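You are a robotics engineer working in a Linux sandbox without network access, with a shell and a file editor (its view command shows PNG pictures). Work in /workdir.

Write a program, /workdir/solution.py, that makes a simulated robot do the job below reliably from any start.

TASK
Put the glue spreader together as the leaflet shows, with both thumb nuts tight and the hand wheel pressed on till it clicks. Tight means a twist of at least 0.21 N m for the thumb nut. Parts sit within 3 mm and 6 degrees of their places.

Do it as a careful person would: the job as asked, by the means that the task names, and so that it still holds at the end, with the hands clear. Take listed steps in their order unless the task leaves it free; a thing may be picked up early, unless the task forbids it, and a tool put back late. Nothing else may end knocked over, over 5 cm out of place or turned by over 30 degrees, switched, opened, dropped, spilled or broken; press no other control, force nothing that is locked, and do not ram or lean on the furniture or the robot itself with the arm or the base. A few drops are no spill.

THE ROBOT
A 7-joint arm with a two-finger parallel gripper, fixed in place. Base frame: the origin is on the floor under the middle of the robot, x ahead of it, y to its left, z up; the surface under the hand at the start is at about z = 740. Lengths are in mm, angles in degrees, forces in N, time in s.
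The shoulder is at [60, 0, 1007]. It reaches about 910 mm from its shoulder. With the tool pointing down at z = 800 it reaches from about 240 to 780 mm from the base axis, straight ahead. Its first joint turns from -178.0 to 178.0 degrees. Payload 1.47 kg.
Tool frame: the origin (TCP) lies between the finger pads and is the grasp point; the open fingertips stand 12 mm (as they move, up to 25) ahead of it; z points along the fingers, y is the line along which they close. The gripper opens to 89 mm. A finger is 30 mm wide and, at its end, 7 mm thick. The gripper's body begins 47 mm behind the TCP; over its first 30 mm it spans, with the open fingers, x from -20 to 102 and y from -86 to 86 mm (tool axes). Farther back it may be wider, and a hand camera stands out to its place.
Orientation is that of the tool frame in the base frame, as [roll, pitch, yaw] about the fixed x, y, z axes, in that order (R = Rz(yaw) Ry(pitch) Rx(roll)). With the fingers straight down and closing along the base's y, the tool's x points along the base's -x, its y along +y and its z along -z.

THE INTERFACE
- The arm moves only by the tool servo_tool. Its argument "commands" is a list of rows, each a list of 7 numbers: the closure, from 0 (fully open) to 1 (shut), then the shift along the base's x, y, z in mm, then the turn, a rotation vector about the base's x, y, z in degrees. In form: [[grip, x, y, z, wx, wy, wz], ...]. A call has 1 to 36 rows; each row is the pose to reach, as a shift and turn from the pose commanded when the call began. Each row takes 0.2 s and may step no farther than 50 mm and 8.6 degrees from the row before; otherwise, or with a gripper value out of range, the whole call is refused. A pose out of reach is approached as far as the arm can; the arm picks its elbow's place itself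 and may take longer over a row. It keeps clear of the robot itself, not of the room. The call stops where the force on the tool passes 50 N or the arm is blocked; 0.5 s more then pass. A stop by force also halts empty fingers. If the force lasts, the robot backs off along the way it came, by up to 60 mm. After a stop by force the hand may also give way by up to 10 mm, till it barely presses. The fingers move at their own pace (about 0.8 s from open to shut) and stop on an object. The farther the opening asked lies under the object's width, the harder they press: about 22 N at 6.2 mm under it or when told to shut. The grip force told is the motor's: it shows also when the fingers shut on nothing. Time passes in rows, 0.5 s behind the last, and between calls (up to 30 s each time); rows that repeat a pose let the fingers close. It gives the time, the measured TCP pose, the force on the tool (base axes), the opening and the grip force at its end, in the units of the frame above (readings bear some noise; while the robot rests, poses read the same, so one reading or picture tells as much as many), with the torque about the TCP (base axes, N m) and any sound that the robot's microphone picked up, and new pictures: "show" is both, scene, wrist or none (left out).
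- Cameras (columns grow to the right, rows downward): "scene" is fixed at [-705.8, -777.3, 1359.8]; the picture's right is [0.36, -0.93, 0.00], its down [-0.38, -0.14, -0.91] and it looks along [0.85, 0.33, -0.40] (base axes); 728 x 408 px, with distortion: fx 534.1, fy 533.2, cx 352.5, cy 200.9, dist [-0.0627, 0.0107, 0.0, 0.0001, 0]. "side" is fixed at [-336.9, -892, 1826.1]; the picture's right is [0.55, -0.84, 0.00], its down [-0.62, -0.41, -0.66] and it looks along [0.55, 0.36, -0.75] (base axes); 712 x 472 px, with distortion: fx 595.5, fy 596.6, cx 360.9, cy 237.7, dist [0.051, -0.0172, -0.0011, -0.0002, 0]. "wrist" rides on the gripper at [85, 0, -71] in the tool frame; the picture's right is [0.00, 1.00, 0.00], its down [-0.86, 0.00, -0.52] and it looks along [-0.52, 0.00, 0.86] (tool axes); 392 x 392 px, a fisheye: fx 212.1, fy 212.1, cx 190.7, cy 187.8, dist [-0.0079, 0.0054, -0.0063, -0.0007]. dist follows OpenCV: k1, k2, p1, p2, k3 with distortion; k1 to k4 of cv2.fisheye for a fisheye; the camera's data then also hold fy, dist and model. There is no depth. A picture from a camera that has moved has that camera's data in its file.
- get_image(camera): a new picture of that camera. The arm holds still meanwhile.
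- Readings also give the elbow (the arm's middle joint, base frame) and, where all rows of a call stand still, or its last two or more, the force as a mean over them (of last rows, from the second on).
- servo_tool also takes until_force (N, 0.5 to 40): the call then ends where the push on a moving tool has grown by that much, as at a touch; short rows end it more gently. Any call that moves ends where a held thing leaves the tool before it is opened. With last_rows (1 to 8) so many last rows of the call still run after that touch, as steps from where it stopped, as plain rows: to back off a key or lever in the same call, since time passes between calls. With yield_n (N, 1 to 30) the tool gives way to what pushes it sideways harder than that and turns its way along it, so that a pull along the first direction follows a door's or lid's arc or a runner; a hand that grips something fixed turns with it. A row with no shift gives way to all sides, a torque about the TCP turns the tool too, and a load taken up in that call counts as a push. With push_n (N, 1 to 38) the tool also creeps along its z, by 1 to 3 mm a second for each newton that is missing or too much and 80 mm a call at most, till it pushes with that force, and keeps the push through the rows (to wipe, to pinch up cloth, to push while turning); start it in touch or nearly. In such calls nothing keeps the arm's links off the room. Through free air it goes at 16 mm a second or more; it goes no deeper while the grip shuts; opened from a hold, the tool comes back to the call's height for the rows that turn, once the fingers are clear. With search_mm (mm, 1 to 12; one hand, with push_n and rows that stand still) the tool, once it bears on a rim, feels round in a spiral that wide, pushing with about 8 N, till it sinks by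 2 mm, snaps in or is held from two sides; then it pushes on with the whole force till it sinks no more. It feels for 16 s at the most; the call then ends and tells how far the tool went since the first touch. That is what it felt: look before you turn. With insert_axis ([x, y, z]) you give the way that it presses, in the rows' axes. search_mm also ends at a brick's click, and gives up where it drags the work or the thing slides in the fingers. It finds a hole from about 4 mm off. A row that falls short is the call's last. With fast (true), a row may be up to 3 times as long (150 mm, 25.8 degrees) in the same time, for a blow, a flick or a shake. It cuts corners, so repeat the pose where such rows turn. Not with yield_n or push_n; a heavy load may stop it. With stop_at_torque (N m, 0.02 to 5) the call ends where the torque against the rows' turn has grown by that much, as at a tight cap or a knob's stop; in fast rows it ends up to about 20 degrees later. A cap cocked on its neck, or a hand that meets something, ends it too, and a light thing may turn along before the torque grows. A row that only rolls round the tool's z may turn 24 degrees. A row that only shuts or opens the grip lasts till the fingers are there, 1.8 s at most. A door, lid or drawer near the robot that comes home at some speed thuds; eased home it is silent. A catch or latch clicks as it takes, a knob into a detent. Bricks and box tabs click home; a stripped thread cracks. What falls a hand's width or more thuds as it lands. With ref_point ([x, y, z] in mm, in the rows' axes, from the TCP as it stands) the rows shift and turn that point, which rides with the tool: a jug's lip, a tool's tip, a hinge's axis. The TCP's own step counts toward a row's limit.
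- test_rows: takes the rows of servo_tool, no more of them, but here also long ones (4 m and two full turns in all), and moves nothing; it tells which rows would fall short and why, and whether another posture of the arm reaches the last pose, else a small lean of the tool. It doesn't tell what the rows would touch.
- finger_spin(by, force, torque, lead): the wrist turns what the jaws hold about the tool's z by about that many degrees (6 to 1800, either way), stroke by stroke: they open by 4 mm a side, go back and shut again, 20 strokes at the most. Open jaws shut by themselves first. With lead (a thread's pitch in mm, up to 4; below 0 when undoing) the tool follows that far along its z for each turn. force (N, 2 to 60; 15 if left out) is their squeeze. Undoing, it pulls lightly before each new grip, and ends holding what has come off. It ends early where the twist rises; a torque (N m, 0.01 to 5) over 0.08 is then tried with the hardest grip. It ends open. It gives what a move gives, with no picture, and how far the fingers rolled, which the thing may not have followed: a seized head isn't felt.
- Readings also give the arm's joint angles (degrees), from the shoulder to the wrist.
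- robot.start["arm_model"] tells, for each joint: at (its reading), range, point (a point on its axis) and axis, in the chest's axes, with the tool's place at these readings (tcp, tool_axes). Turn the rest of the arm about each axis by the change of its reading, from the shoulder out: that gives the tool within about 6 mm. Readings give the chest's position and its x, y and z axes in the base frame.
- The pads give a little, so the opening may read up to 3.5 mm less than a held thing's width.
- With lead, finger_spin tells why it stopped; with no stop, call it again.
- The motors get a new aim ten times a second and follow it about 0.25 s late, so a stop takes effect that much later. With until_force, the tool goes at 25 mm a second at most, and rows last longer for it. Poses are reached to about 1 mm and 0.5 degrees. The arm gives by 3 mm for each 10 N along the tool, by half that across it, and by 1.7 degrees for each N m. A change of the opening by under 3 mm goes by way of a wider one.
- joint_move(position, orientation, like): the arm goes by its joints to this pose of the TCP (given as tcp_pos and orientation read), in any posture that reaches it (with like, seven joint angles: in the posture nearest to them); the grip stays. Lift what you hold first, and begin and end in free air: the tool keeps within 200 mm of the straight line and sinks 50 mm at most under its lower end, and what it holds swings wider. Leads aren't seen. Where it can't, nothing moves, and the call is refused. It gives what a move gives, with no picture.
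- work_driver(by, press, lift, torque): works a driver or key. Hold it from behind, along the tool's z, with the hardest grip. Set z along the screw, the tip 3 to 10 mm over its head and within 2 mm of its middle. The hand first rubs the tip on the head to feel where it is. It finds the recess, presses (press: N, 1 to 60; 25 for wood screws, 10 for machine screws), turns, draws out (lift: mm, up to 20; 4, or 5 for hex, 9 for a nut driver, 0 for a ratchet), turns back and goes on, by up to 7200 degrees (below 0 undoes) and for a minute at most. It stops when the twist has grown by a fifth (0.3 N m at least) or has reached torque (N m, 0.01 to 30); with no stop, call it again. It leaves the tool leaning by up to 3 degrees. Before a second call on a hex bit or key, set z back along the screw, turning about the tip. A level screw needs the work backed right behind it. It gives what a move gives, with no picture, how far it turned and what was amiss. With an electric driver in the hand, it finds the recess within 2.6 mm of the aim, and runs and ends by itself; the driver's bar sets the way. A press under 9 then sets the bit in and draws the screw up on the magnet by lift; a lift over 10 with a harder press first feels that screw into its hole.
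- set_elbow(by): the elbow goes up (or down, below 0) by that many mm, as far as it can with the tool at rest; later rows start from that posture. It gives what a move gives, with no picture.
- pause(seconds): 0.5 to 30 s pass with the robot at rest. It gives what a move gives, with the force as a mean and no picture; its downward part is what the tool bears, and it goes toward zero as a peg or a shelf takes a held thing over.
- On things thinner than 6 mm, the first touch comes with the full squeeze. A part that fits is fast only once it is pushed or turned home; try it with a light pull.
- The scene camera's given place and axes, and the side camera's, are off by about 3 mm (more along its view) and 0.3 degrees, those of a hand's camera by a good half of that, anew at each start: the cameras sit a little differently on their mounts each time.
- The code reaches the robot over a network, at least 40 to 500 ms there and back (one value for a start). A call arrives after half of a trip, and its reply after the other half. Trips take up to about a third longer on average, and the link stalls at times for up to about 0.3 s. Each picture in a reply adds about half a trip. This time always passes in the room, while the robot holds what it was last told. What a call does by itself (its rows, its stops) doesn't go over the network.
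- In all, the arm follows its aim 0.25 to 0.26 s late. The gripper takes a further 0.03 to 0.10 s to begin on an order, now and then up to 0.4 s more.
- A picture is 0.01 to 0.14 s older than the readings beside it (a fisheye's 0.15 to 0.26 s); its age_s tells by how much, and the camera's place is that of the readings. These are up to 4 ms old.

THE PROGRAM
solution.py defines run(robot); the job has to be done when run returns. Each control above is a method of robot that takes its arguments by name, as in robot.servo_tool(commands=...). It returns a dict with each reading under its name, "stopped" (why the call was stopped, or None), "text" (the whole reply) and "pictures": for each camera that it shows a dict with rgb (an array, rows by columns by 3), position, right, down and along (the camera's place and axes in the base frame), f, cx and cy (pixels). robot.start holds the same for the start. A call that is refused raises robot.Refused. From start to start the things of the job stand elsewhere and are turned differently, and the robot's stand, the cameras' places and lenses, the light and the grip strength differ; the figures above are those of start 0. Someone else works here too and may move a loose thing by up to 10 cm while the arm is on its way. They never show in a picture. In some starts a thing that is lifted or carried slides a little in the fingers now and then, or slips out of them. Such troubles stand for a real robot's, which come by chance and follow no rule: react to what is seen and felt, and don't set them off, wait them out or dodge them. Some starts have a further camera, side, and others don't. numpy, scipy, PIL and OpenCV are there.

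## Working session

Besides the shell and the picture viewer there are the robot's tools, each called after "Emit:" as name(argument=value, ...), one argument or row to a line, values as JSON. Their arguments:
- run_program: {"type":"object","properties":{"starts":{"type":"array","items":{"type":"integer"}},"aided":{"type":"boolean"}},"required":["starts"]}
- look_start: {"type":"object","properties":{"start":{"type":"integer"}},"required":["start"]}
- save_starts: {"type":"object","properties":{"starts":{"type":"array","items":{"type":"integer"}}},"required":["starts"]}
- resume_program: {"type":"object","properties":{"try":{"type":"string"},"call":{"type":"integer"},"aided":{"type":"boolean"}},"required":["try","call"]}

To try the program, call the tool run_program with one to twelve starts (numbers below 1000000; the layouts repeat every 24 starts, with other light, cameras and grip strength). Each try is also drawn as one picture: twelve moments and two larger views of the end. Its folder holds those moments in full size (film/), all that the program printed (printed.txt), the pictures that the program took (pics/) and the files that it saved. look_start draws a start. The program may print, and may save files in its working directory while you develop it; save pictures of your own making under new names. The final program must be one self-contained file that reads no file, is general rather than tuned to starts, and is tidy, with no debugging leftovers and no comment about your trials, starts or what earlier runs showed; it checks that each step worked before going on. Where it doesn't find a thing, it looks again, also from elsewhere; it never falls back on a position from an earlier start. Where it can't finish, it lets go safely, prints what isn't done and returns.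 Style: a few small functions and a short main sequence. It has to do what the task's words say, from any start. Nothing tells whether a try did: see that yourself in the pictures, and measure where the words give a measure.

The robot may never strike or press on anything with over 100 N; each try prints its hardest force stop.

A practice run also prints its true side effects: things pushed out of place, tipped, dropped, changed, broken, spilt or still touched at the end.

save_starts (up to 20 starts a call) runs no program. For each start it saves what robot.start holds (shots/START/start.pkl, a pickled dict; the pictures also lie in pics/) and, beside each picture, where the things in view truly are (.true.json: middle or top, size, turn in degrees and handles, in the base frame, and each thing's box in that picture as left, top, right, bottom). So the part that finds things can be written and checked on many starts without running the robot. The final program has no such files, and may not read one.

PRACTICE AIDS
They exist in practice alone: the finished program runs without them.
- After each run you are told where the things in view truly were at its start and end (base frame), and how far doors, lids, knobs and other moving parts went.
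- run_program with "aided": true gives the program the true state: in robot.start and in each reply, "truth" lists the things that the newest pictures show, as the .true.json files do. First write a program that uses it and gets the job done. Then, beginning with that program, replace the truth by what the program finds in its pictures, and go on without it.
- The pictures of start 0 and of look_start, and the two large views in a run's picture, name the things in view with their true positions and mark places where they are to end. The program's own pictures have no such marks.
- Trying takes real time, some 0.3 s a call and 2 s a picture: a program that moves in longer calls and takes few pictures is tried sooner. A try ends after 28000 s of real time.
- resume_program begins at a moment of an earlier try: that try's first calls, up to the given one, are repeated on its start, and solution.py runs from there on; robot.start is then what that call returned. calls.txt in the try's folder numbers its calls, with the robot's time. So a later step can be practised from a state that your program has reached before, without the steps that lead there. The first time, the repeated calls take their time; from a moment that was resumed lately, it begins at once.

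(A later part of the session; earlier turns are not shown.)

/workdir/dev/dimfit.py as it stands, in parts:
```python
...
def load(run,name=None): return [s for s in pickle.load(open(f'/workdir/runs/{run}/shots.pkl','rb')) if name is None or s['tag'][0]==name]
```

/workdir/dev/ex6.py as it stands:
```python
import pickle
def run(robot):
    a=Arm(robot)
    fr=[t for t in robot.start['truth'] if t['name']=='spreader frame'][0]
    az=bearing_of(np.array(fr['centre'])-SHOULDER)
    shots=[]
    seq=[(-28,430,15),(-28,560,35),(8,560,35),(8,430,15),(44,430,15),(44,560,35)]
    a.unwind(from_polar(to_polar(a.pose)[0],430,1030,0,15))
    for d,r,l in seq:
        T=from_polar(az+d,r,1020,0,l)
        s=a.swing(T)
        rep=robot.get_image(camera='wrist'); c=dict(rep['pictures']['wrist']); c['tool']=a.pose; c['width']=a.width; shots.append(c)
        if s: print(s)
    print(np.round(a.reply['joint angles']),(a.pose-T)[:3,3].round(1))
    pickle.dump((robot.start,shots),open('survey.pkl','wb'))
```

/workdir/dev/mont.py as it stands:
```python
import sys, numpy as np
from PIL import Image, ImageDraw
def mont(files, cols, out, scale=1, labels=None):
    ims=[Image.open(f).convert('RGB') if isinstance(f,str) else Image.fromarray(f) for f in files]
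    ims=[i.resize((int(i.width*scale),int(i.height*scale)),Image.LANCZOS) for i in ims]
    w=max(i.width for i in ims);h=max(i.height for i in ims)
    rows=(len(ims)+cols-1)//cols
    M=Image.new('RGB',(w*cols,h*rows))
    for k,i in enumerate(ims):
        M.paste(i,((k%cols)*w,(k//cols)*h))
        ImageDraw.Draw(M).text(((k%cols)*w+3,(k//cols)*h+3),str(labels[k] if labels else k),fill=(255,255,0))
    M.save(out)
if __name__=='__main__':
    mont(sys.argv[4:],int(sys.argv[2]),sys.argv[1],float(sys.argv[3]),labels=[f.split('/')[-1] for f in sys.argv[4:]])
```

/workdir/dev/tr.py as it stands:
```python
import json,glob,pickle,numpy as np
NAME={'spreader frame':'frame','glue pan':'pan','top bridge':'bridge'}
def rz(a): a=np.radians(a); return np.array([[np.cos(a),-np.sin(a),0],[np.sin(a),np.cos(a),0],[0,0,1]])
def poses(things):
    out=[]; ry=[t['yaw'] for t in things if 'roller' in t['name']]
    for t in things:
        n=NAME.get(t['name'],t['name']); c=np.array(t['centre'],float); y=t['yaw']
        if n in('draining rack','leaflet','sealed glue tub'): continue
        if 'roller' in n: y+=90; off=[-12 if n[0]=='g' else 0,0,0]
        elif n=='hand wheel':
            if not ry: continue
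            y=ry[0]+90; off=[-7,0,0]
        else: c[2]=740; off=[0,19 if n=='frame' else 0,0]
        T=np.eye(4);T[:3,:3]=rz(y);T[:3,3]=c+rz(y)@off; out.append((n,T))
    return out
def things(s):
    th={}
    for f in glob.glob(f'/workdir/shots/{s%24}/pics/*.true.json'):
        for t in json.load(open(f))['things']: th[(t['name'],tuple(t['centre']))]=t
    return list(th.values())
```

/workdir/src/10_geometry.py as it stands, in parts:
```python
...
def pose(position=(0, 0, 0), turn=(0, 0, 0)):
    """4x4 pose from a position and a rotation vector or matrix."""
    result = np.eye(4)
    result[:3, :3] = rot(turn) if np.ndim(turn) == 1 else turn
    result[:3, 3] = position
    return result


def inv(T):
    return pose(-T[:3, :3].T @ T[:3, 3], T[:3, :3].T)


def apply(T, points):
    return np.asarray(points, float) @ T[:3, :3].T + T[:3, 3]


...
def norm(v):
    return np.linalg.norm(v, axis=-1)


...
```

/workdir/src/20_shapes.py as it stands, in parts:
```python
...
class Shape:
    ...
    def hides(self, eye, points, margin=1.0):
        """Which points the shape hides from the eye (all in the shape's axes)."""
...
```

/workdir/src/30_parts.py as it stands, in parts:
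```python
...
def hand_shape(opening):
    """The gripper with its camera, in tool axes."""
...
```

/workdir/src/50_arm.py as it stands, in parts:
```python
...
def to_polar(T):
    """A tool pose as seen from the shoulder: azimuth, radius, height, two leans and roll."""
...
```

View /workdir/dev/m.png

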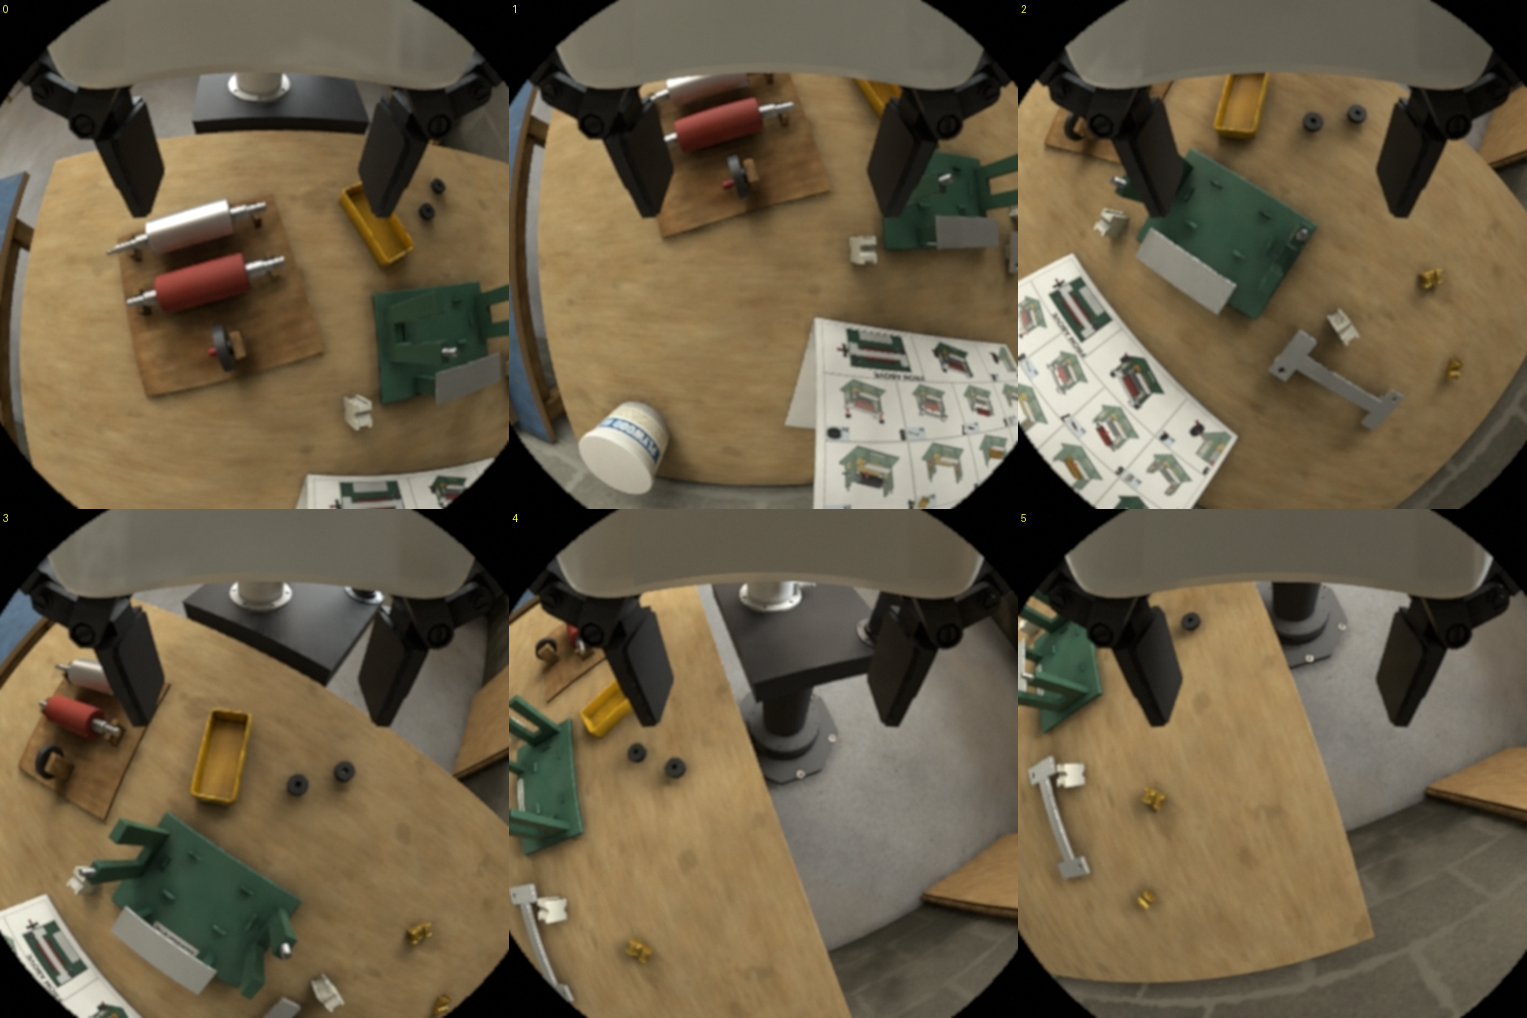

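```bash
cd /workdir && sed -i "s/seq=.*/seq=[(-26,430,15),(-26,560,35),(4,560,35),(4,430,15),(34,430,15),(34,560,35)]/" dev/ex6.py && cat src/10_geometry.py src/50_arm.py dev/ex6.py > solution.py
```

```text
(no output)
```

Emit:
run_program(
  starts=[0,1,2,4,6,8,11,15,16,19,21,22],
  aided=true,
)

```text
start 0: the program ran to its end; ended at 21 s after 13 calls; force stops 0; side effects: none; picture: runs/011_start0/film.png
truly, at the start (base frame, mm): spreader frame middle [432.0, -389.0, 819.0], turned -135.0 degrees; glue pan middle [537.0, -576.0, 756.0], turned 172.0 degrees; brass bearing middle [710.0, -234.0, 749.0], turned -27.0 degrees; tall bearing middle [645.0, -53.0, 765.0], turned -22.0 degrees; brass bearing middle [463.0, -65.0, 749.0], turned 110.0 degrees; tall bearing middle [388.0, -239.0, 765.0], turned 58.0 degrees; grooved roller middle [148.0, -550.0, 779.0], turned 148.0 degrees; rubber roller middle [223.0, -583.0, 779.0], turned 148.0 degrees; top bridge middle [576.0, -286.0, 755.0], turned 143.0 degrees; thumb nut middle [612.0, -185.0, 748.0], turned 114.0 degrees; thumb nut middle [776.0, -55.0, 748.0], turned -146.0 degrees; hand wheel middle [294.0, -627.0, 787.0], turned 75.0 degrees
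truly, at the end (base frame, mm): spreader frame middle [432.0, -389.0, 819.0], turned -135.0 degrees; glue pan middle [537.0, -576.0, 756.0], turned 172.0 degrees; brass bearing middle [710.0, -234.0, 749.0], turned -27.0 degrees; tall bearing middle [645.0, -53.0, 765.0], turned -22.0 degrees; brass bearing middle [463.0, -65.0, 749.0], turned 110.0 degrees; tall bearing middle [388.0, -239.0, 765.0], turned 58.0 degrees; grooved roller middle [148.0, -550.0, 779.0], turned 148.0 degrees; rubber roller middle [223.0, -583.0, 779.0], turned 148.0 degrees; top bridge middle [576.0, -286.0, 755.0], turned 143.0 degrees; thumb nut middle [612.0, -185.0, 748.0], turned 114.0 degrees; thumb nut middle [776.0, -55.0, 748.0], turned -146.0 degrees; hand wheel middle [294.0, -627.0, 787.0], turned 75.0 degrees
[-13.  -4.   0. 128.   0.  22.  -0.] [ 0.9 -0.9  1. ]

start 1: the program ran to its end; ended at 20 s after 13 calls; force stops 0; side effects: none; picture: runs/011_start1/film.png
truly, at the start (base frame, mm): spreader frame middle [576.0, 243.0, 819.0], turned 30.0 degrees; glue pan middle [271.0, 388.0, 756.0], turned 106.0 degrees; brass bearing middle [352.0, 279.0, 749.0], turned -76.0 degrees; tall bearing middle [316.0, 605.0, 765.0], turned 156.0 degrees; brass bearing middle [466.0, 346.0, 749.0], turned -160.0 degrees; tall bearing middle [369.0, 449.0, 765.0], turned -85.0 degrees; grooved roller middle [725.0, -43.0, 779.0], turned -136.0 degrees; rubber roller middle [774.0, 22.0, 779.0], turned -136.0 degrees; top bridge middle [617.0, 580.0, 755.0], turned -158.0 degrees; thumb nut middle [428.0, 528.0, 748.0], turned -152.0 degrees; thumb nut middle [390.0, 700.0, 748.0], turned 51.0 degrees; hand wheel middle [833.0, 81.0, 787.0], turned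 152.0 degrees
truly, at the end (base frame, mm): spreader frame middle [576.0, 243.0, 819.0], turned 30.0 degrees; glue pan middle [271.0, 388.0, 756.0], turned 106.0 degrees; brass bearing middle [352.0, 279.0, 749.0], turned -76.0 degrees; tall bearing middle [316.0, 605.0, 765.0], turned 156.0 degrees; brass bearing middle [466.0, 346.0, 749.0], turned -160.0 degrees; tall bearing middle [369.0, 449.0, 765.0], turned -85.0 degrees; grooved roller middle [725.0, -43.0, 779.0], turned -136.0 degrees; rubber roller middle [774.0, 22.0, 779.0], turned -136.0 degrees; top bridge middle [617.0, 580.0, 755.0], turned -158.0 degrees; thumb nut middle [428.0, 528.0, 748.0], turned -152.0 degrees; thumb nut middle [390.0, 700.0, 748.0], turned 51.0 degrees; hand wheel middle [833.0, 81.0, 787.0], turned 152.0 degrees
[ 66.  -5.  -7. 128.  -2.  21.   1.] [ 1.  -0.  -0.1]

start 2: the program ran to its end; ended at 20 s after 13 calls; force stops 0; side effects: none; picture: runs/011_start2/film.png
truly, at the start (base frame, mm): spreader frame middle [564.0, -241.0, 819.0], turned 179.0 degrees; glue pan middle [516.0, -66.0, 756.0], turned -93.0 degrees; brass bearing middle [387.0, 275.0, 749.0], turned 3.0 degrees; tall bearing middle [735.0, -20.0, 765.0], turned 109.0 degrees; brass bearing middle [348.0, -16.0, 749.0], turned -180.0 degrees; tall bearing middle [358.0, -253.0, 765.0], turned 16.0 degrees; grooved roller middle [438.0, -508.0, 779.0], turned 147.0 degrees; rubber roller middle [512.0, -542.0, 779.0], turned 147.0 degrees; top bridge middle [632.0, 93.0, 755.0], turned -81.0 degrees; thumb nut middle [405.0, -155.0, 748.0], turned -175.0 degrees; thumb nut middle [300.0, 33.0, 748.0], turned -143.0 degrees; hand wheel middle [583.0, -587.0, 787.0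], turned 75.0 degrees
truly, at the end (base frame, mm): spreader frame middle [564.0, -241.0, 819.0], turned 179.0 degrees; glue pan middle [516.0, -66.0, 756.0], turned -93.0 degrees; brass bearing middle [387.0, 275.0, 749.0], turned 3.0 degrees; tall bearing middle [735.0, -20.0, 765.0], turned 109.0 degrees; brass bearing middle [348.0, -16.0, 749.0], turned -180.0 degrees; tall bearing middle [358.0, -253.0, 765.0], turned 16.0 degrees; grooved roller middle [438.0, -508.0, 779.0], turned 147.0 degrees; rubber roller middle [512.0, -542.0, 779.0], turned 147.0 degrees; top bridge middle [632.0, 93.0, 755.0], turned -81.0 degrees; thumb nut middle [405.0, -155.0, 748.0], turned -175.0 degrees; thumb nut middle [300.0, 33.0, 748.0], turned -143.0 degrees; hand wheel middle [583.0, -587.0, 787.0], turned 75.0 degrees; leaflet middle [906.0, -109.0, 873.0], turned -85.0 degrees
[ 18.  -5.  -9. 128.  -2.  21.   2.] [-0.1  1.4 -1.4]

start 4: the program ran to its end; ended at 22 s after 13 calls; force stops 0; side effects: none; picture: runs/011_start4/film.png
truly, at the start (base frame, mm): spreader frame middle [403.0, 42.0, 819.0], turned -178.0 degrees; glue pan middle [391.0, 420.0, 756.0], turned -91.0 degrees; brass bearing middle [401.0, 214.0, 749.0], turned 92.0 degrees; tall bearing middle [634.0, 142.0, 765.0], turned -130.0 degrees; brass bearing middle [611.0, 343.0, 749.0], turned 81.0 degrees; tall bearing middle [645.0, 219.0, 765.0], turned 124.0 degrees; grooved roller middle [415.0, -297.0, 779.0], turned -147.0 degrees; rubber roller middle [475.0, -243.0, 779.0], turned -147.0 degrees; top bridge middle [774.0, 303.0, 755.0], turned -97.0 degrees; thumb nut middle [609.0, 412.0, 748.0], turned -26.0 degrees; thumb nut middle [533.0, 405.0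, 748.0], turned 56.0 degrees; hand wheel middle [545.0, -196.0, 787.0], turned 141.0 degrees; draining rack middle [478.0, -241.0, 771.0], turned -57.0 degrees
truly, at the end (base frame, mm): spreader frame middle [403.0, 42.0, 819.0], turned -178.0 degrees; glue pan middle [391.0, 420.0, 756.0], turned -91.0 degrees; brass bearing middle [401.0, 214.0, 749.0], turned 92.0 degrees; tall bearing middle [634.0, 142.0, 765.0], turned -130.0 degrees; brass bearing middle [611.0, 343.0, 749.0], turned 81.0 degrees; tall bearing middle [645.0, 219.0, 765.0], turned 124.0 degrees; grooved roller middle [415.0, -297.0, 779.0], turned -147.0 degrees; rubber roller middle [475.0, -243.0, 779.0], turned -147.0 degrees; top bridge middle [774.0, 303.0, 755.0], turned -97.0 degrees; thumb nut middle [609.0, 412.0, 748.0], turned -26.0 degrees; thumb nut middle [533.0, 405.0, 748.0], turned 56.0 degrees; hand wheel middle [545.0, -196.0, 787.0], turned 141.0 degrees
[ 21.  -5.  20. 128.   6.  22.  -5.] [ 1.3 -0.6  1.1]

start 6: the program ran to its end; ended at 18 s after 13 calls; force stops 0; side effects: none; picture: runs/011_start6/film.png
truly, at the start (base frame, mm): spreader frame middle [548.0, 109.0, 819.0], turned 2.0 degrees; glue pan middle [323.0, 290.0, 756.0], turned -48.0 degrees; brass bearing middle [375.0, 514.0, 749.0], turned 98.0 degrees; tall bearing middle [808.0, 300.0, 765.0], turned 94.0 degrees; brass bearing middle [505.0, 295.0, 749.0], turned -52.0 degrees; tall bearing middle [440.0, 509.0, 765.0], turned -52.0 degrees; grooved roller middle [587.0, -214.0, 779.0], turned -147.0 degrees; rubber roller middle [647.0, -161.0, 779.0], turned -147.0 degrees; top bridge middle [568.0, 407.0, 755.0], turned -173.0 degrees; thumb nut middle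 [407.0, 577.0, 748.0], turned 109.0 degrees; thumb nut middle [645.0, 558.0, 748.0], turned 125.0 degrees; hand wheel middle [718.0, -115.0, 787.0], turned 140.0 degrees; draining rack middle [651.0, -159.0, 771.0], turned -57.0 degrees
truly, at the end (base frame, mm): spreader frame middle [548.0, 109.0, 819.0], turned 2.0 degrees; glue pan middle [323.0, 290.0, 756.0], turned -48.0 degrees; brass bearing middle [375.0, 514.0, 749.0], turned 98.0 degrees; tall bearing middle [808.0, 300.0, 765.0], turned 94.0 degrees; brass bearing middle [505.0, 295.0, 749.0], turned -52.0 degrees; tall bearing middle [440.0, 509.0, 765.0], turned -52.0 degrees; grooved roller middle [587.0, -214.0, 779.0], turned -147.0 degrees; rubber roller middle [647.0, -161.0, 779.0], turned -147.0 degrees; top bridge middle [568.0, 407.0, 755.0], turned -173.0 degrees; thumb nut middle [407.0, 577.0, 748.0], turned 109.0 degrees; thumb nut middle [645.0, 558.0, 748.0], turned 125.0 degrees; hand wheel middle [718.0, -115.0, 787.0], turned 140.0 degrees
[ 20.  -5.  26. 128.   6.  22.  -4.] [ 0.4 -0.3  0.4]

start 8: the program ran to its end; ended at 19 s after 13 calls; force stops 0; side effects: none; picture: runs/011_start8/film.png
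truly, at the start (base frame, mm): spreader frame middle [680.0, 36.0, 819.0], turned -5.0 degrees; glue pan middle [710.0, 198.0, 756.0], turned -173.0 degrees; brass bearing middle [253.0, 234.0, 749.0], turned -69.0 degrees; tall bearing middle [326.0, 350.0, 765.0], turned 37.0 degrees; brass bearing middle [517.0, 454.0, 749.0], turned -132.0 degrees; tall bearing middle [524.0, 173.0, 765.0], turned 45.0 degrees; grooved roller middle [450.0, -263.0, 779.0], turned -173.0 degrees; rubber roller middle [528.0, -242.0, 779.0], turned -173.0 degrees; top bridge middle [620.0, 392.0, 755.0], turned -83.0 degrees; thumb nut middle [608.0, 235.0, 748.0], turned 139.0 degrees; thumb nut middle [414.0, 419.0, 748.0], turned 104.0 degrees; hand wheel middle [612.0, -231.0, 787.0], turned 114.0 degrees; draining rack middle [532.0, -241.0, 771.0], turned -83.0 degrees
truly, at the end (base frame, mm): spreader frame middle [680.0, 36.0, 819.0], turned -5.0 degrees; glue pan middle [710.0, 198.0, 756.0], turned -173.0 degrees; brass bearing middle [253.0, 234.0, 749.0], turned -69.0 degrees; tall bearing middle [326.0, 350.0, 765.0], turned 37.0 degrees; brass bearing middle [517.0, 454.0, 749.0], turned -132.0 degrees; tall bearing middle [524.0, 173.0, 765.0], turned 45.0 degrees; grooved roller middle [450.0, -263.0, 779.0], turned -173.0 degrees; rubber roller middle [528.0, -242.0, 779.0], turned -173.0 degrees; top bridge middle [620.0, 392.0, 755.0], turned -83.0 degrees; thumb nut middle [608.0, 235.0, 748.0], turned 139.0 degrees; thumb nut middle [414.0, 419.0, 748.0], turned 104.0 degrees; hand wheel middle [612.0, -231.0, 787.0], turned 114.0 degrees
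[ 21.  -5.  16. 129.   4.  21.  -3.] [ 0.6 -1.8 -1.2]

start 11: the program ran to its end; ended at 18 s after 13 calls; force stops 0; side effects: none; picture: runs/011_start11/film.png
truly, at the start (base frame, mm): spreader frame middle [484.0, 79.0, 819.0], turned -106.0 degrees; glue pan middle [863.0, 81.0, 756.0], turned -70.0 degrees; brass bearing middle [434.0, 410.0, 749.0], turned -85.0 degrees; tall bearing middle [387.0, 281.0, 765.0], turned 38.0 degrees; brass bearing middle [623.0, 570.0, 749.0], turned -22.0 degrees; tall bearing middle [566.0, 260.0, 765.0], turned 115.0 degrees; grooved roller middle [580.0, -249.0, 779.0], turned -172.0 degrees; rubber roller middle [657.0, -226.0, 779.0], turned -172.0 degrees; top bridge middle [719.0, 155.0, 755.0], turned 106.0 degrees; thumb nut middle [621.0, 319.0, 748.0], turned -88.0 degrees; thumb nut middle [589.0, 496.0, 748.0], turned 51.0 degrees; hand wheel middle [740.0, -214.0, 787.0], turned 115.0 degrees
truly, at the end (base frame, mm): spreader frame middle [484.0, 79.0, 819.0], turned -106.0 degrees; glue pan middle [863.0, 81.0, 756.0], turned -70.0 degrees; brass bearing middle [434.0, 410.0, 749.0], turned -85.0 degrees; tall bearing middle [387.0, 281.0, 765.0], turned 38.0 degrees; brass bearing middle [623.0, 570.0, 749.0], turned -22.0 degrees; tall bearing middle [566.0, 260.0, 765.0], turned 115.0 degrees; grooved roller middle [580.0, -249.0, 779.0], turned -172.0 degrees; rubber roller middle [657.0, -226.0, 779.0], turned -172.0 degrees; top bridge middle [719.0, 155.0, 755.0], turned 106.0 degrees; thumb nut middle [621.0, 319.0, 748.0], turned -88.0 degrees; thumb nut middle [589.0, 496.0, 748.0], turned 51.0 degrees; hand wheel middle [740.0, -214.0, 787.0], turned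 115.0 degrees
[ 30.  -5.  14. 128.   3.  22.  -2.] [0.2 1.2 2.1]

start 15: the program ran to its end; ended at 22 s after 13 calls; force stops 0; side effects: none; picture: runs/011_start15/film.png
truly, at the start (base frame, mm): spreader frame middle [622.0, -9.0, 819.0], turned -98.0 degrees; glue pan middle [481.0, 169.0, 756.0], turned -177.0 degrees; brass bearing middle [496.0, 464.0, 749.0], turned 17.0 degrees; tall bearing middle [301.0, 288.0, 765.0], turned 63.0 degrees; brass bearing middle [433.0, 495.0, 749.0], turned 103.0 degrees; tall bearing middle [446.0, 254.0, 765.0], turned -97.0 degrees; grooved roller middle [537.0, -358.0, 779.0], turned -154.0 degrees; rubber roller middle [604.0, -312.0, 779.0], turned -154.0 degrees; top bridge middle [725.0, 252.0, 755.0], turned -107.0 degrees; thumb nut middle [570.0, 424.0, 748.0], turned 158.0 degrees; thumb nut middle [586.0, 319.0, 748.0], turned 90.0 degrees; hand wheel middle [679.0, -275.0, 787.0], turned 133.0 degrees
truly, at the end (base frame, mm): spreader frame middle [622.0, -9.0, 819.0], turned -98.0 degrees; glue pan middle [481.0, 169.0, 756.0], turned -177.0 degrees; brass bearing middle [496.0, 464.0, 749.0], turned 17.0 degrees; tall bearing middle [301.0, 288.0, 765.0], turned 63.0 degrees; brass bearing middle [433.0, 495.0, 749.0], turned 103.0 degrees; tall bearing middle [446.0, 254.0, 765.0], turned -97.0 degrees; grooved roller middle [537.0, -358.0, 779.0], turned -154.0 degrees; rubber roller middle [604.0, -312.0, 779.0], turned -154.0 degrees; top bridge middle [725.0, 252.0, 755.0], turned -107.0 degrees; thumb nut middle [570.0, 424.0, 748.0], turned 158.0 degrees; thumb nut middle [586.0, 319.0, 748.0], turned 90.0 degrees; hand wheel middle [679.0, -275.0, 787.0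], turned 133.0 degrees
[ 47.  -5. -14. 128.  -3.  21.   2.] [ 1.3 -1.3  1.1]

start 16: the program ran to its end; ended at 16 s after 13 calls; force stops 0; side effects: none; picture: runs/011_start16/film.png
truly, at the start (base frame, mm): spreader frame middle [407.0, -496.0, 819.0], turned 132.0 degrees; glue pan middle [305.0, -208.0, 756.0], turned 72.0 degrees; brass bearing middle [669.0, -220.0, 749.0], turned -93.0 degrees; tall bearing middle [757.0, -176.0, 765.0], turned 132.0 degrees; brass bearing middle [299.0, -374.0, 749.0], turned -39.0 degrees; tall bearing middle [543.0, -457.0, 765.0], turned 146.0 degrees; grooved roller middle [133.0, -669.0, 779.0], turned 161.0 degrees; rubber roller middle [213.0, -683.0, 779.0], turned 161.0 degrees; top bridge middle [683.0, -399.0, 755.0], turned 85.0 degrees; thumb nut middle [410.0, -290.0, 748.0], turned 168.0 degrees; thumb nut middle [561.0, -264.0, 748.0], turned -86.0 degrees; hand wheel middle [292.0, -711.0, 787.0], turned 88.0 degrees; draining rack middle [217.0, -685.0, 771.0], turned -109.0 degrees
truly, at the end (base frame, mm): spreader frame middle [407.0, -496.0, 819.0], turned 132.0 degrees; glue pan middle [305.0, -208.0, 756.0], turned 72.0 degrees; brass bearing middle [669.0, -220.0, 749.0], turned -93.0 degrees; tall bearing middle [757.0, -176.0, 765.0], turned 132.0 degrees; brass bearing middle [299.0, -374.0, 749.0], turned -39.0 degrees; tall bearing middle [543.0, -457.0, 765.0], turned 146.0 degrees; grooved roller middle [133.0, -669.0, 779.0], turned 161.0 degrees; rubber roller middle [213.0, -683.0, 779.0], turned 161.0 degrees; top bridge middle [683.0, -399.0, 755.0], turned 85.0 degrees; thumb nut middle [410.0, -290.0, 748.0], turned 168.0 degrees; thumb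 nut middle [561.0, -264.0, 748.0], turned -86.0 degrees; hand wheel middle [292.0, -711.0, 787.0], turned 88.0 degrees
[-48.  -5.  27. 128.   6.  22.  -5.] [ 0.6 -0.6  0.6]

start 19: the program ran to its end; ended at 22 s after 13 calls; force stops 0; side effects: none; picture: runs/011_start19/film.png
truly, at the start (base frame, mm): spreader frame middle [573.0, 30.0, 819.0], turned 175.0 degrees; glue pan middle [595.0, 282.0, 756.0], turned 169.0 degrees; brass bearing middle [367.0, 255.0, 749.0], turned -50.0 degrees; tall bearing middle [476.0, 336.0, 765.0], turned 147.0 degrees; brass bearing middle [755.0, 202.0, 749.0], turned -2.0 degrees; tall bearing middle [460.0, 268.0, 765.0], turned 26.0 degrees; grooved roller middle [531.0, -228.0, 779.0], turned -176.0 degrees; rubber roller middle [610.0, -210.0, 779.0], turned -176.0 degrees; top bridge middle [532.0, 484.0, 755.0], turned -4.0 degrees; thumb nut middle [735.0, 38.0, 748.0], turned -94.0 degrees; thumb nut middle [331.0, 399.0, 748.0], turned 31.0 degrees; hand wheel middle [694.0, -203.0, 787.0], turned 112.0 degrees
truly, at the end (base frame, mm): spreader frame middle [573.0, 30.0, 819.0], turned 175.0 degrees; glue pan middle [595.0, 282.0, 756.0], turned 169.0 degrees; brass bearing middle [367.0, 255.0, 749.0], turned -50.0 degrees; tall bearing middle [476.0, 336.0, 765.0], turned 147.0 degrees; brass bearing middle [755.0, 202.0, 749.0], turned -2.0 degrees; tall bearing middle [460.0, 268.0, 765.0], turned 26.0 degrees; grooved roller middle [531.0, -228.0, 779.0], turned -176.0 degrees; rubber roller middle [610.0, -210.0, 779.0], turned -176.0 degrees; top bridge middle [532.0, 484.0, 755.0], turned -4.0 degrees; thumb nut middle [735.0, 38.0, 748.0], turned -94.0 degrees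; thumb nut middle [331.0, 399.0, 748.0], turned 31.0 degrees; hand wheel middle [694.0, -203.0, 787.0], turned 112.0 degrees
[ 38.  -5.  -1. 128.   1.  22.  -1.] [ 0.  -0.1  0.2]

start 21: the program ran to its end; ended at 19 s after 13 calls; force stops 0; side effects: none; picture: runs/011_start21/film.png
truly, at the start (base frame, mm): spreader frame middle [590.0, -326.0, 819.0], turned 155.0 degrees; glue pan middle [574.0, -103.0, 756.0], turned -97.0 degrees; brass bearing middle [663.0, -66.0, 749.0], turned 35.0 degrees; tall bearing middle [742.0, -26.0, 765.0], turned 92.0 degrees; brass bearing middle [463.0, -136.0, 749.0], turned -87.0 degrees; tall bearing middle [692.0, -147.0, 765.0], turned -150.0 degrees; grooved roller middle [434.0, -604.0, 779.0], turned 157.0 degrees; rubber roller middle [512.0, -624.0, 779.0], turned 157.0 degrees; top bridge middle [521.0, 175.0, 755.0], turned -37.0 degrees; thumb nut middle [560.0, 13.0, 748.0], turned 15.0 degrees; thumb nut middle [332.0, -282.0, 748.0], turned 19.0 degrees; hand wheel middle [590.0, -656.0, 787.0], turned 85.0 degrees
truly, at the end (base frame, mm): spreader frame middle [590.0, -326.0, 819.0], turned 155.0 degrees; glue pan middle [574.0, -103.0, 756.0], turned -97.0 degrees; brass bearing middle [663.0, -66.0, 749.0], turned 35.0 degrees; tall bearing middle [742.0, -26.0, 765.0], turned 92.0 degrees; brass bearing middle [463.0, -136.0, 749.0], turned -87.0 degrees; tall bearing middle [692.0, -147.0, 765.0], turned -150.0 degrees; grooved roller middle [434.0, -604.0, 779.0], turned 157.0 degrees; rubber roller middle [512.0, -624.0, 779.0], turned 157.0 degrees; top bridge middle [521.0, 175.0, 755.0], turned -37.0 degrees; thumb nut middle [560.0, 13.0, 748.0], turned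 15.0 degrees; thumb nut middle [332.0, -282.0, 748.0], turned 19.0 degrees; hand wheel middle [590.0, -656.0, 787.0], turned 85.0 degrees; leaflet middle [871.0, -272.0, 873.0], turned -89.0 degrees
[-33.  -6.  36. 128.   8.  22.  -6.] [-0.5  2.3 -1.2]

start 22: the program ran to its end; ended at 20 s after 13 calls; force stops 0; side effects: none; picture: runs/011_start22/film.png
truly, at the start (base frame, mm): spreader frame middle [612.0, 14.0, 819.0], turned -85.0 degrees; glue pan middle [561.0, 256.0, 756.0], turned -76.0 degrees; brass bearing middle [346.0, 227.0, 749.0], turned -33.0 degrees; tall bearing middle [747.0, 84.0, 765.0], turned -135.0 degrees; brass bearing middle [412.0, 88.0, 749.0], turned -107.0 degrees; tall bearing middle [575.0, 432.0, 765.0], turned -69.0 degrees; grooved roller middle [447.0, -276.0, 779.0], turned 179.0 degrees; rubber roller middle [527.0, -265.0, 779.0], turned 179.0 degrees; top bridge middle [736.0, 336.0, 755.0], turned 118.0 degrees; thumb nut middle [442.0, 297.0, 748.0], turned -13.0 degrees; thumb nut middle [455.0, 240.0, 748.0], turned -168.0 degrees; hand wheel middle [611.0, -265.0, 787.0], turned 107.0 degrees; draining rack middle [531.0, -265.0, 771.0], turned -91.0 degrees
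truly, at the end (base frame, mm): spreader frame middle [612.0, 14.0, 819.0], turned -85.0 degrees; glue pan middle [561.0, 256.0, 756.0], turned -76.0 degrees; brass bearing middle [346.0, 227.0, 749.0], turned -33.0 degrees; tall bearing middle [747.0, 84.0, 765.0], turned -135.0 degrees; brass bearing middle [412.0, 88.0, 749.0], turned -107.0 degrees; tall bearing middle [575.0, 432.0, 765.0], turned -69.0 degrees; grooved roller middle [447.0, -276.0, 779.0], turned 179.0 degrees; rubber roller middle [527.0, -265.0, 779.0], turned 179.0 degrees; top bridge middle [736.0, 336.0, 755.0], turned 118.0 degrees; thumb nut middle [442.0, 297.0, 748.0], turned -13.0 degrees; thumb nut middle [455.0, 240.0, 748.0], turned -168.0 degrees; hand wheel middle [611.0, -265.0, 787.0], turned 107.0 degrees
[ 10.  -5.  26. 128.   6.  21.  -4.] [1.1 0.2 0. ]
```

```bash
cd /workdir && cat > src/40_vision.py <<'E'
# ---------------------------------------------------------------- seeing

class View:
    """One picture with its camera."""

    def __init__(self, picture):
        self.light = (picture["rgb"].astype(np.float32) / 255) ** 2.2
        axes = np.array([picture[k] for k in ("right", "down", "along")], float).T
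        self.told = self.eye = pose(picture["position"], Rotation.from_matrix(axes).as_matrix())
        self.focal = np.array([picture["f"], picture["fy"]], float)
        self.centre = np.array([picture["cx"], picture["cy"]], float)
        self.dist = np.array(picture["dist"], float)

    def project(self, points, eye=None):
        local = apply(inv(self.eye if eye is None else eye), points)
        off_axis = norm(local[..., :2]) + 1e-9
        angle = np.arctan2(off_axis, local[..., 2])
        bent = angle * np.polyval([*self.dist[::-1], 1], angle ** 2)
        return self.centre + self.focal * local[..., :2] * (bent / off_axis)[..., None]

    def rays(self, pixels):
        flat = (np.asarray(pixels, float) - self.centre) / self.focal
        bent = angle = norm(flat) + 1e-9
        for _ in range(3):
            angle = bent / np.polyval([*self.dist[::-1], 1], np.minimum(angle, 1.1) ** 2)
        return np.concatenate([flat * (np.sin(angle) / bent)[..., None], np.cos(angle)[..., None]], -1) @ self.eye[:3, :3].T

    def on_level(self, pixels, height):
        rays = self.rays(pixels)
        return self.eye[:3, 3] + rays * ((height - self.eye[2, 3]) / np.minimum(rays[..., 2:], -0.05))
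E
cat > dev/lib.py <<'E'
import sys,glob,pickle,os,time
sys.path.insert(0,'/workdir/dev')
exec(compile(''.join(open(f).read() for f in sorted(glob.glob('/workdir/src/*.py'))),'all','exec'))
from mont import mont
import tr
np.set_printoptions(suppress=True,precision=2,linewidth=170)
def surveys():
    for d in sorted(glob.glob('/workdir/runs/01[01]_start*'),key=lambda d:int(d.split('start')[1])):
        s=int(d.split('start')[1]); st,sh=pickle.load(open(d+'/survey.pkl','rb')); yield s,st,sh
E
cat > dev/t.py <<'E'
exec(open('/workdir/dev/lib.py').read())
grid=np.dstack(np.meshgrid(np.arange(392),np.arange(392)))
data={}; bench=[]
hand=hand_shape(89)
for s,st,sh in surveys():
    P=tr.poses(tr.things(s))
    for c in sh:
        v=View(c); H=inv(c['tool'])
        G=v.on_level(grid,740)
        hid=hand.hides(apply(H,v.eye[:3,3]),apply(H,G.reshape(-1,3))).reshape(392,392)
        ok=(cv2.erode((~hid).astype(np.uint8),np.ones((15,15)))>0)&(norm(grid-v.centre)<205)
        L=np.log(cv2.GaussianBlur(v.light,(0,0),.8)+.002)
        F=np.dstack([L[...,0]-L[...,1],L[...,2]-L[...,1],L[...,1]])
        r=norm(G[...,:2]-[60,0])
        wood=ok&(r>280)&(r<850)&(F[...,0]>.25)&(F[...,1]<-.4)&(F[...,1]>-1.5)
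        b=np.median(F[wood],0); bench.append(b); F=F-b
        free=ok&(r>280)&(r<850)&wood
        for n,T in P:
            m=np.zeros((392,392),np.uint8)
            for so in SHAPES[n].solids[:1 if 'roller' in n else 99]: cv2.fillConvexPoly(m,cv2.convexHull(np.round(v.project(apply(T,so.corners))).astype(np.int32)),1)
            free&=cv2.dilate(m,np.ones((5,5)))==0
            m=(cv2.erode(m,np.ones((4,4)))>0)&ok
            if m.sum()>15: data.setdefault(n,[]).append(np.r_[np.median(F[m],0)])
        data.setdefault('bench',[]).append(F[free][::50])
print(np.percentile(bench,[0,50,100],0))
data['bench']=np.concatenate(data['bench'])
for n,d in data.items(): print(n,len(d),np.percentile(d,[1,10,50,90,99] if n=='bench' else [3,10,50,90,97],0).T.round(2).tolist())
E
python3 dev/t.py
```

```text
[[nan nan nan]
 [nan nan nan]
 [nan nan nan]]
numpy/_core/fromnumeric.py:3860: RuntimeWarning: Mean of empty slice.
  return _methods._mean(a, axis=axis, dtype=dtype,
numpy/_core/_methods.py:136: RuntimeWarning: invalid value encountered in divide
  ret = um.true_divide(
Traceback (most recent call last):
  File "/workdir/dev/t.py", line 27, in <module>
    for n,d in data.items(): print(n,len(d),np.percentile(d,[1,10,50,90,99] if n=='bench' else [3,10,50,90,97],0).T.round(2).tolist())
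                                            ~~~~~~~~~~~~~^^^^^^^^^^^^^^^^^^^^^^^^^^^^^^^^^^^^^^^^^^^^^^^^^^^^^^^^
IndexError: index -1 is out of bounds for axis 0 with size 0
```

```bash
cd /workdir && sed -i 's/ \& (leave > 0)/ \& (enter > 0)/' src/20_shapes.py && time python3 dev/t.py
```

```text
[[ 0.32 -0.95 -2.28]
 [ 0.43 -0.84 -1.73]
 [ 0.7  -0.67 -1.02]]
frame 77 [[-1.19, -1.17, -1.06, -0.85, -0.82], [0.26, 0.27, 0.33, 0.41, 0.48], [-1.53, -1.39, -0.8, -0.47, -0.3]]
pan 63 [[0.16, 0.21, 0.33, 0.42, 0.5], [-2.4, -2.33, -1.94, -0.91, -0.43], [-1.41, -1.26, -0.68, -0.1, 0.2]]
tall bearing 118 [[-0.37, -0.34, -0.3, -0.23, -0.18], [0.21, 0.38, 0.51, 0.57, 0.58], [-0.94, -0.39, 0.47, 0.83, 1.04]]
grooved roller 57 [[-0.37, -0.33, -0.26, -0.12, 0.01], [0.44, 0.54, 0.65, 0.73, 0.78], [-0.87, -0.58, -0.11, 0.44, 0.75]]
rubber roller 58 [[1.01, 1.19, 1.34, 1.42, 1.47], [0.31, 0.37, 0.44, 0.5, 0.55], [-2.69, -2.42, -1.51, -1.06, -0.91]]
bridge 65 [[-0.38, -0.38, -0.35, -0.29, -0.25], [0.41, 0.56, 0.66, 0.7, 0.73], [-1.09, -0.85, -0.05, 0.63, 0.8]]
thumb nut 104 [[-0.39, -0.38, -0.33, -0.23, -0.16], [0.33, 0.52, 0.65, 0.74, 0.75], [-3.14, -2.97, -2.35, -1.46, -1.13]]
hand wheel 47 [[-0.35, -0.33, 0.03, 0.13, 0.19], [-0.01, 0.07, 0.31, 0.72, 0.74], [-2.4, -2.26, -1.76, -1.48, -1.34]]
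bench 82648 [[-0.1, -0.05, -0.0, 0.09, 0.33], [-0.28, -0.1, -0.0, 0.06, 0.21], [-2.46, -0.86, 0.03, 0.48, 0.84]]
brass bearing 97 [[-0.15, 0.03, 0.13, 0.22, 0.26], [-1.06, -1.02, -0.88, -0.63, -0.42], [-1.22, -1.07, -0.36, 0.53, 0.91]]
real	0m38.550s
user	1m12.608s
sys	0m2.040s
```

```bash
cd /workdir && python3 - <<'E'
exec(open('/workdir/dev/lib.py').read())
# exposure constancy + leaflet dimensions
for s,st,sh in surveys():
    print(s,[int(np.median(c['rgb'][..., 1][350:380,150:240])) for c in sh],[ int(c['rgb'].max()) for c in sh])
    vs=[View(c) for c in sh]
    if s in(2,21):
        P=np.array([[r*np.cos(a)+60,r*np.sin(a),740] for r in range(400,700,20) for a in np.radians(to_polar(sh[2]['tool'])[0]+np.arange(-30,0,3))])
        val=[]
        for v in vs[:4]:
            uv=v.project(P); ok=(uv[:,1]<220)&(norm(uv-v.centre)<190)&(uv.min(1)>0)&(uv.max(1)<391)
            val.append(np.where(ok,v.light[...,1][tuple(np.clip(uv[:,::-1].astype(int),0,391).T)],np.nan))
        print([np.nanmedian(val[i]/val[j]).round(2) for i,j in((0,1),(1,2),(2,3),(0,3))])
E
grep -h leaflet -A12 runs/011_start2/pics/*.true.json 2>/dev/null | head -30; ls runs/011_start2/pics runs/011_start2/film | head -30
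```

```text
0 [118, 128, 119, 106, 97, 97] [255, 255, 255, 255, 255, 255]
1 [112, 148, 88, 76, 74, 69] [251, 243, 251, 247, 248, 251]
2 [110, 134, 99, 98, 94, 93] [255, 249, 255, 255, 255, 255]
[np.float32(1.13), np.float32(0.98), np.float32(0.88), np.float32(0.93)]
4 [136, 122, 117, 120, 105, 97] [255, 255, 255, 255, 255, 255]
6 [97, 100, 110, 102, 86, 89] [255, 255, 255, 255, 255, 253]
8 [89, 97, 90, 88, 82, 73] [255, 255, 254, 255, 255, 238]
11 [114, 125, 114, 111, 101, 101] [255, 255, 255, 255, 255, 255]
12 [106, 106, 96, 102, 88, 88] [255, 255, 242, 251, 255, 244]
15 [143, 163, 155, 141, 121, 121] [255, 255, 255, 255, 255, 255]
16 [108, 123, 81, 78, 69, 90] [255, 255, 255, 255, 255, 255]
19 [118, 125, 116, 110, 105, 83] [255, 255, 255, 252, 255, 237]
21 [189, 205, 121, 94, 95, 85] [255, 255, 255, 250, 255, 255]
[np.float32(1.23), np.float32(0.9), np.float32(1.28), np.float32(1.34)]
22 [131, 123, 117, 113, 102, 98] [255, 255, 255, 255, 255, 255]
runs/011_start2/film:
00_0s.png
01_0s.png
02_8s.png
03_8s.png
04_8s.png
05_13s.png
06_13s.png
07_20s.png
08_20s.png
09_20s.png
10_20s.png
11_20s.png

runs/011_start2/pics:
000_scene.json
000_scene.png
000_side.json
000_side.png
000_wrist.json
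000_wrist.png
004_wrist.json
004_wrist.png
006_wrist.json
006_wrist.png
009_wrist.json
009_wrist.png
011_wrist.json
011_wrist.png
013_wrist.json
```

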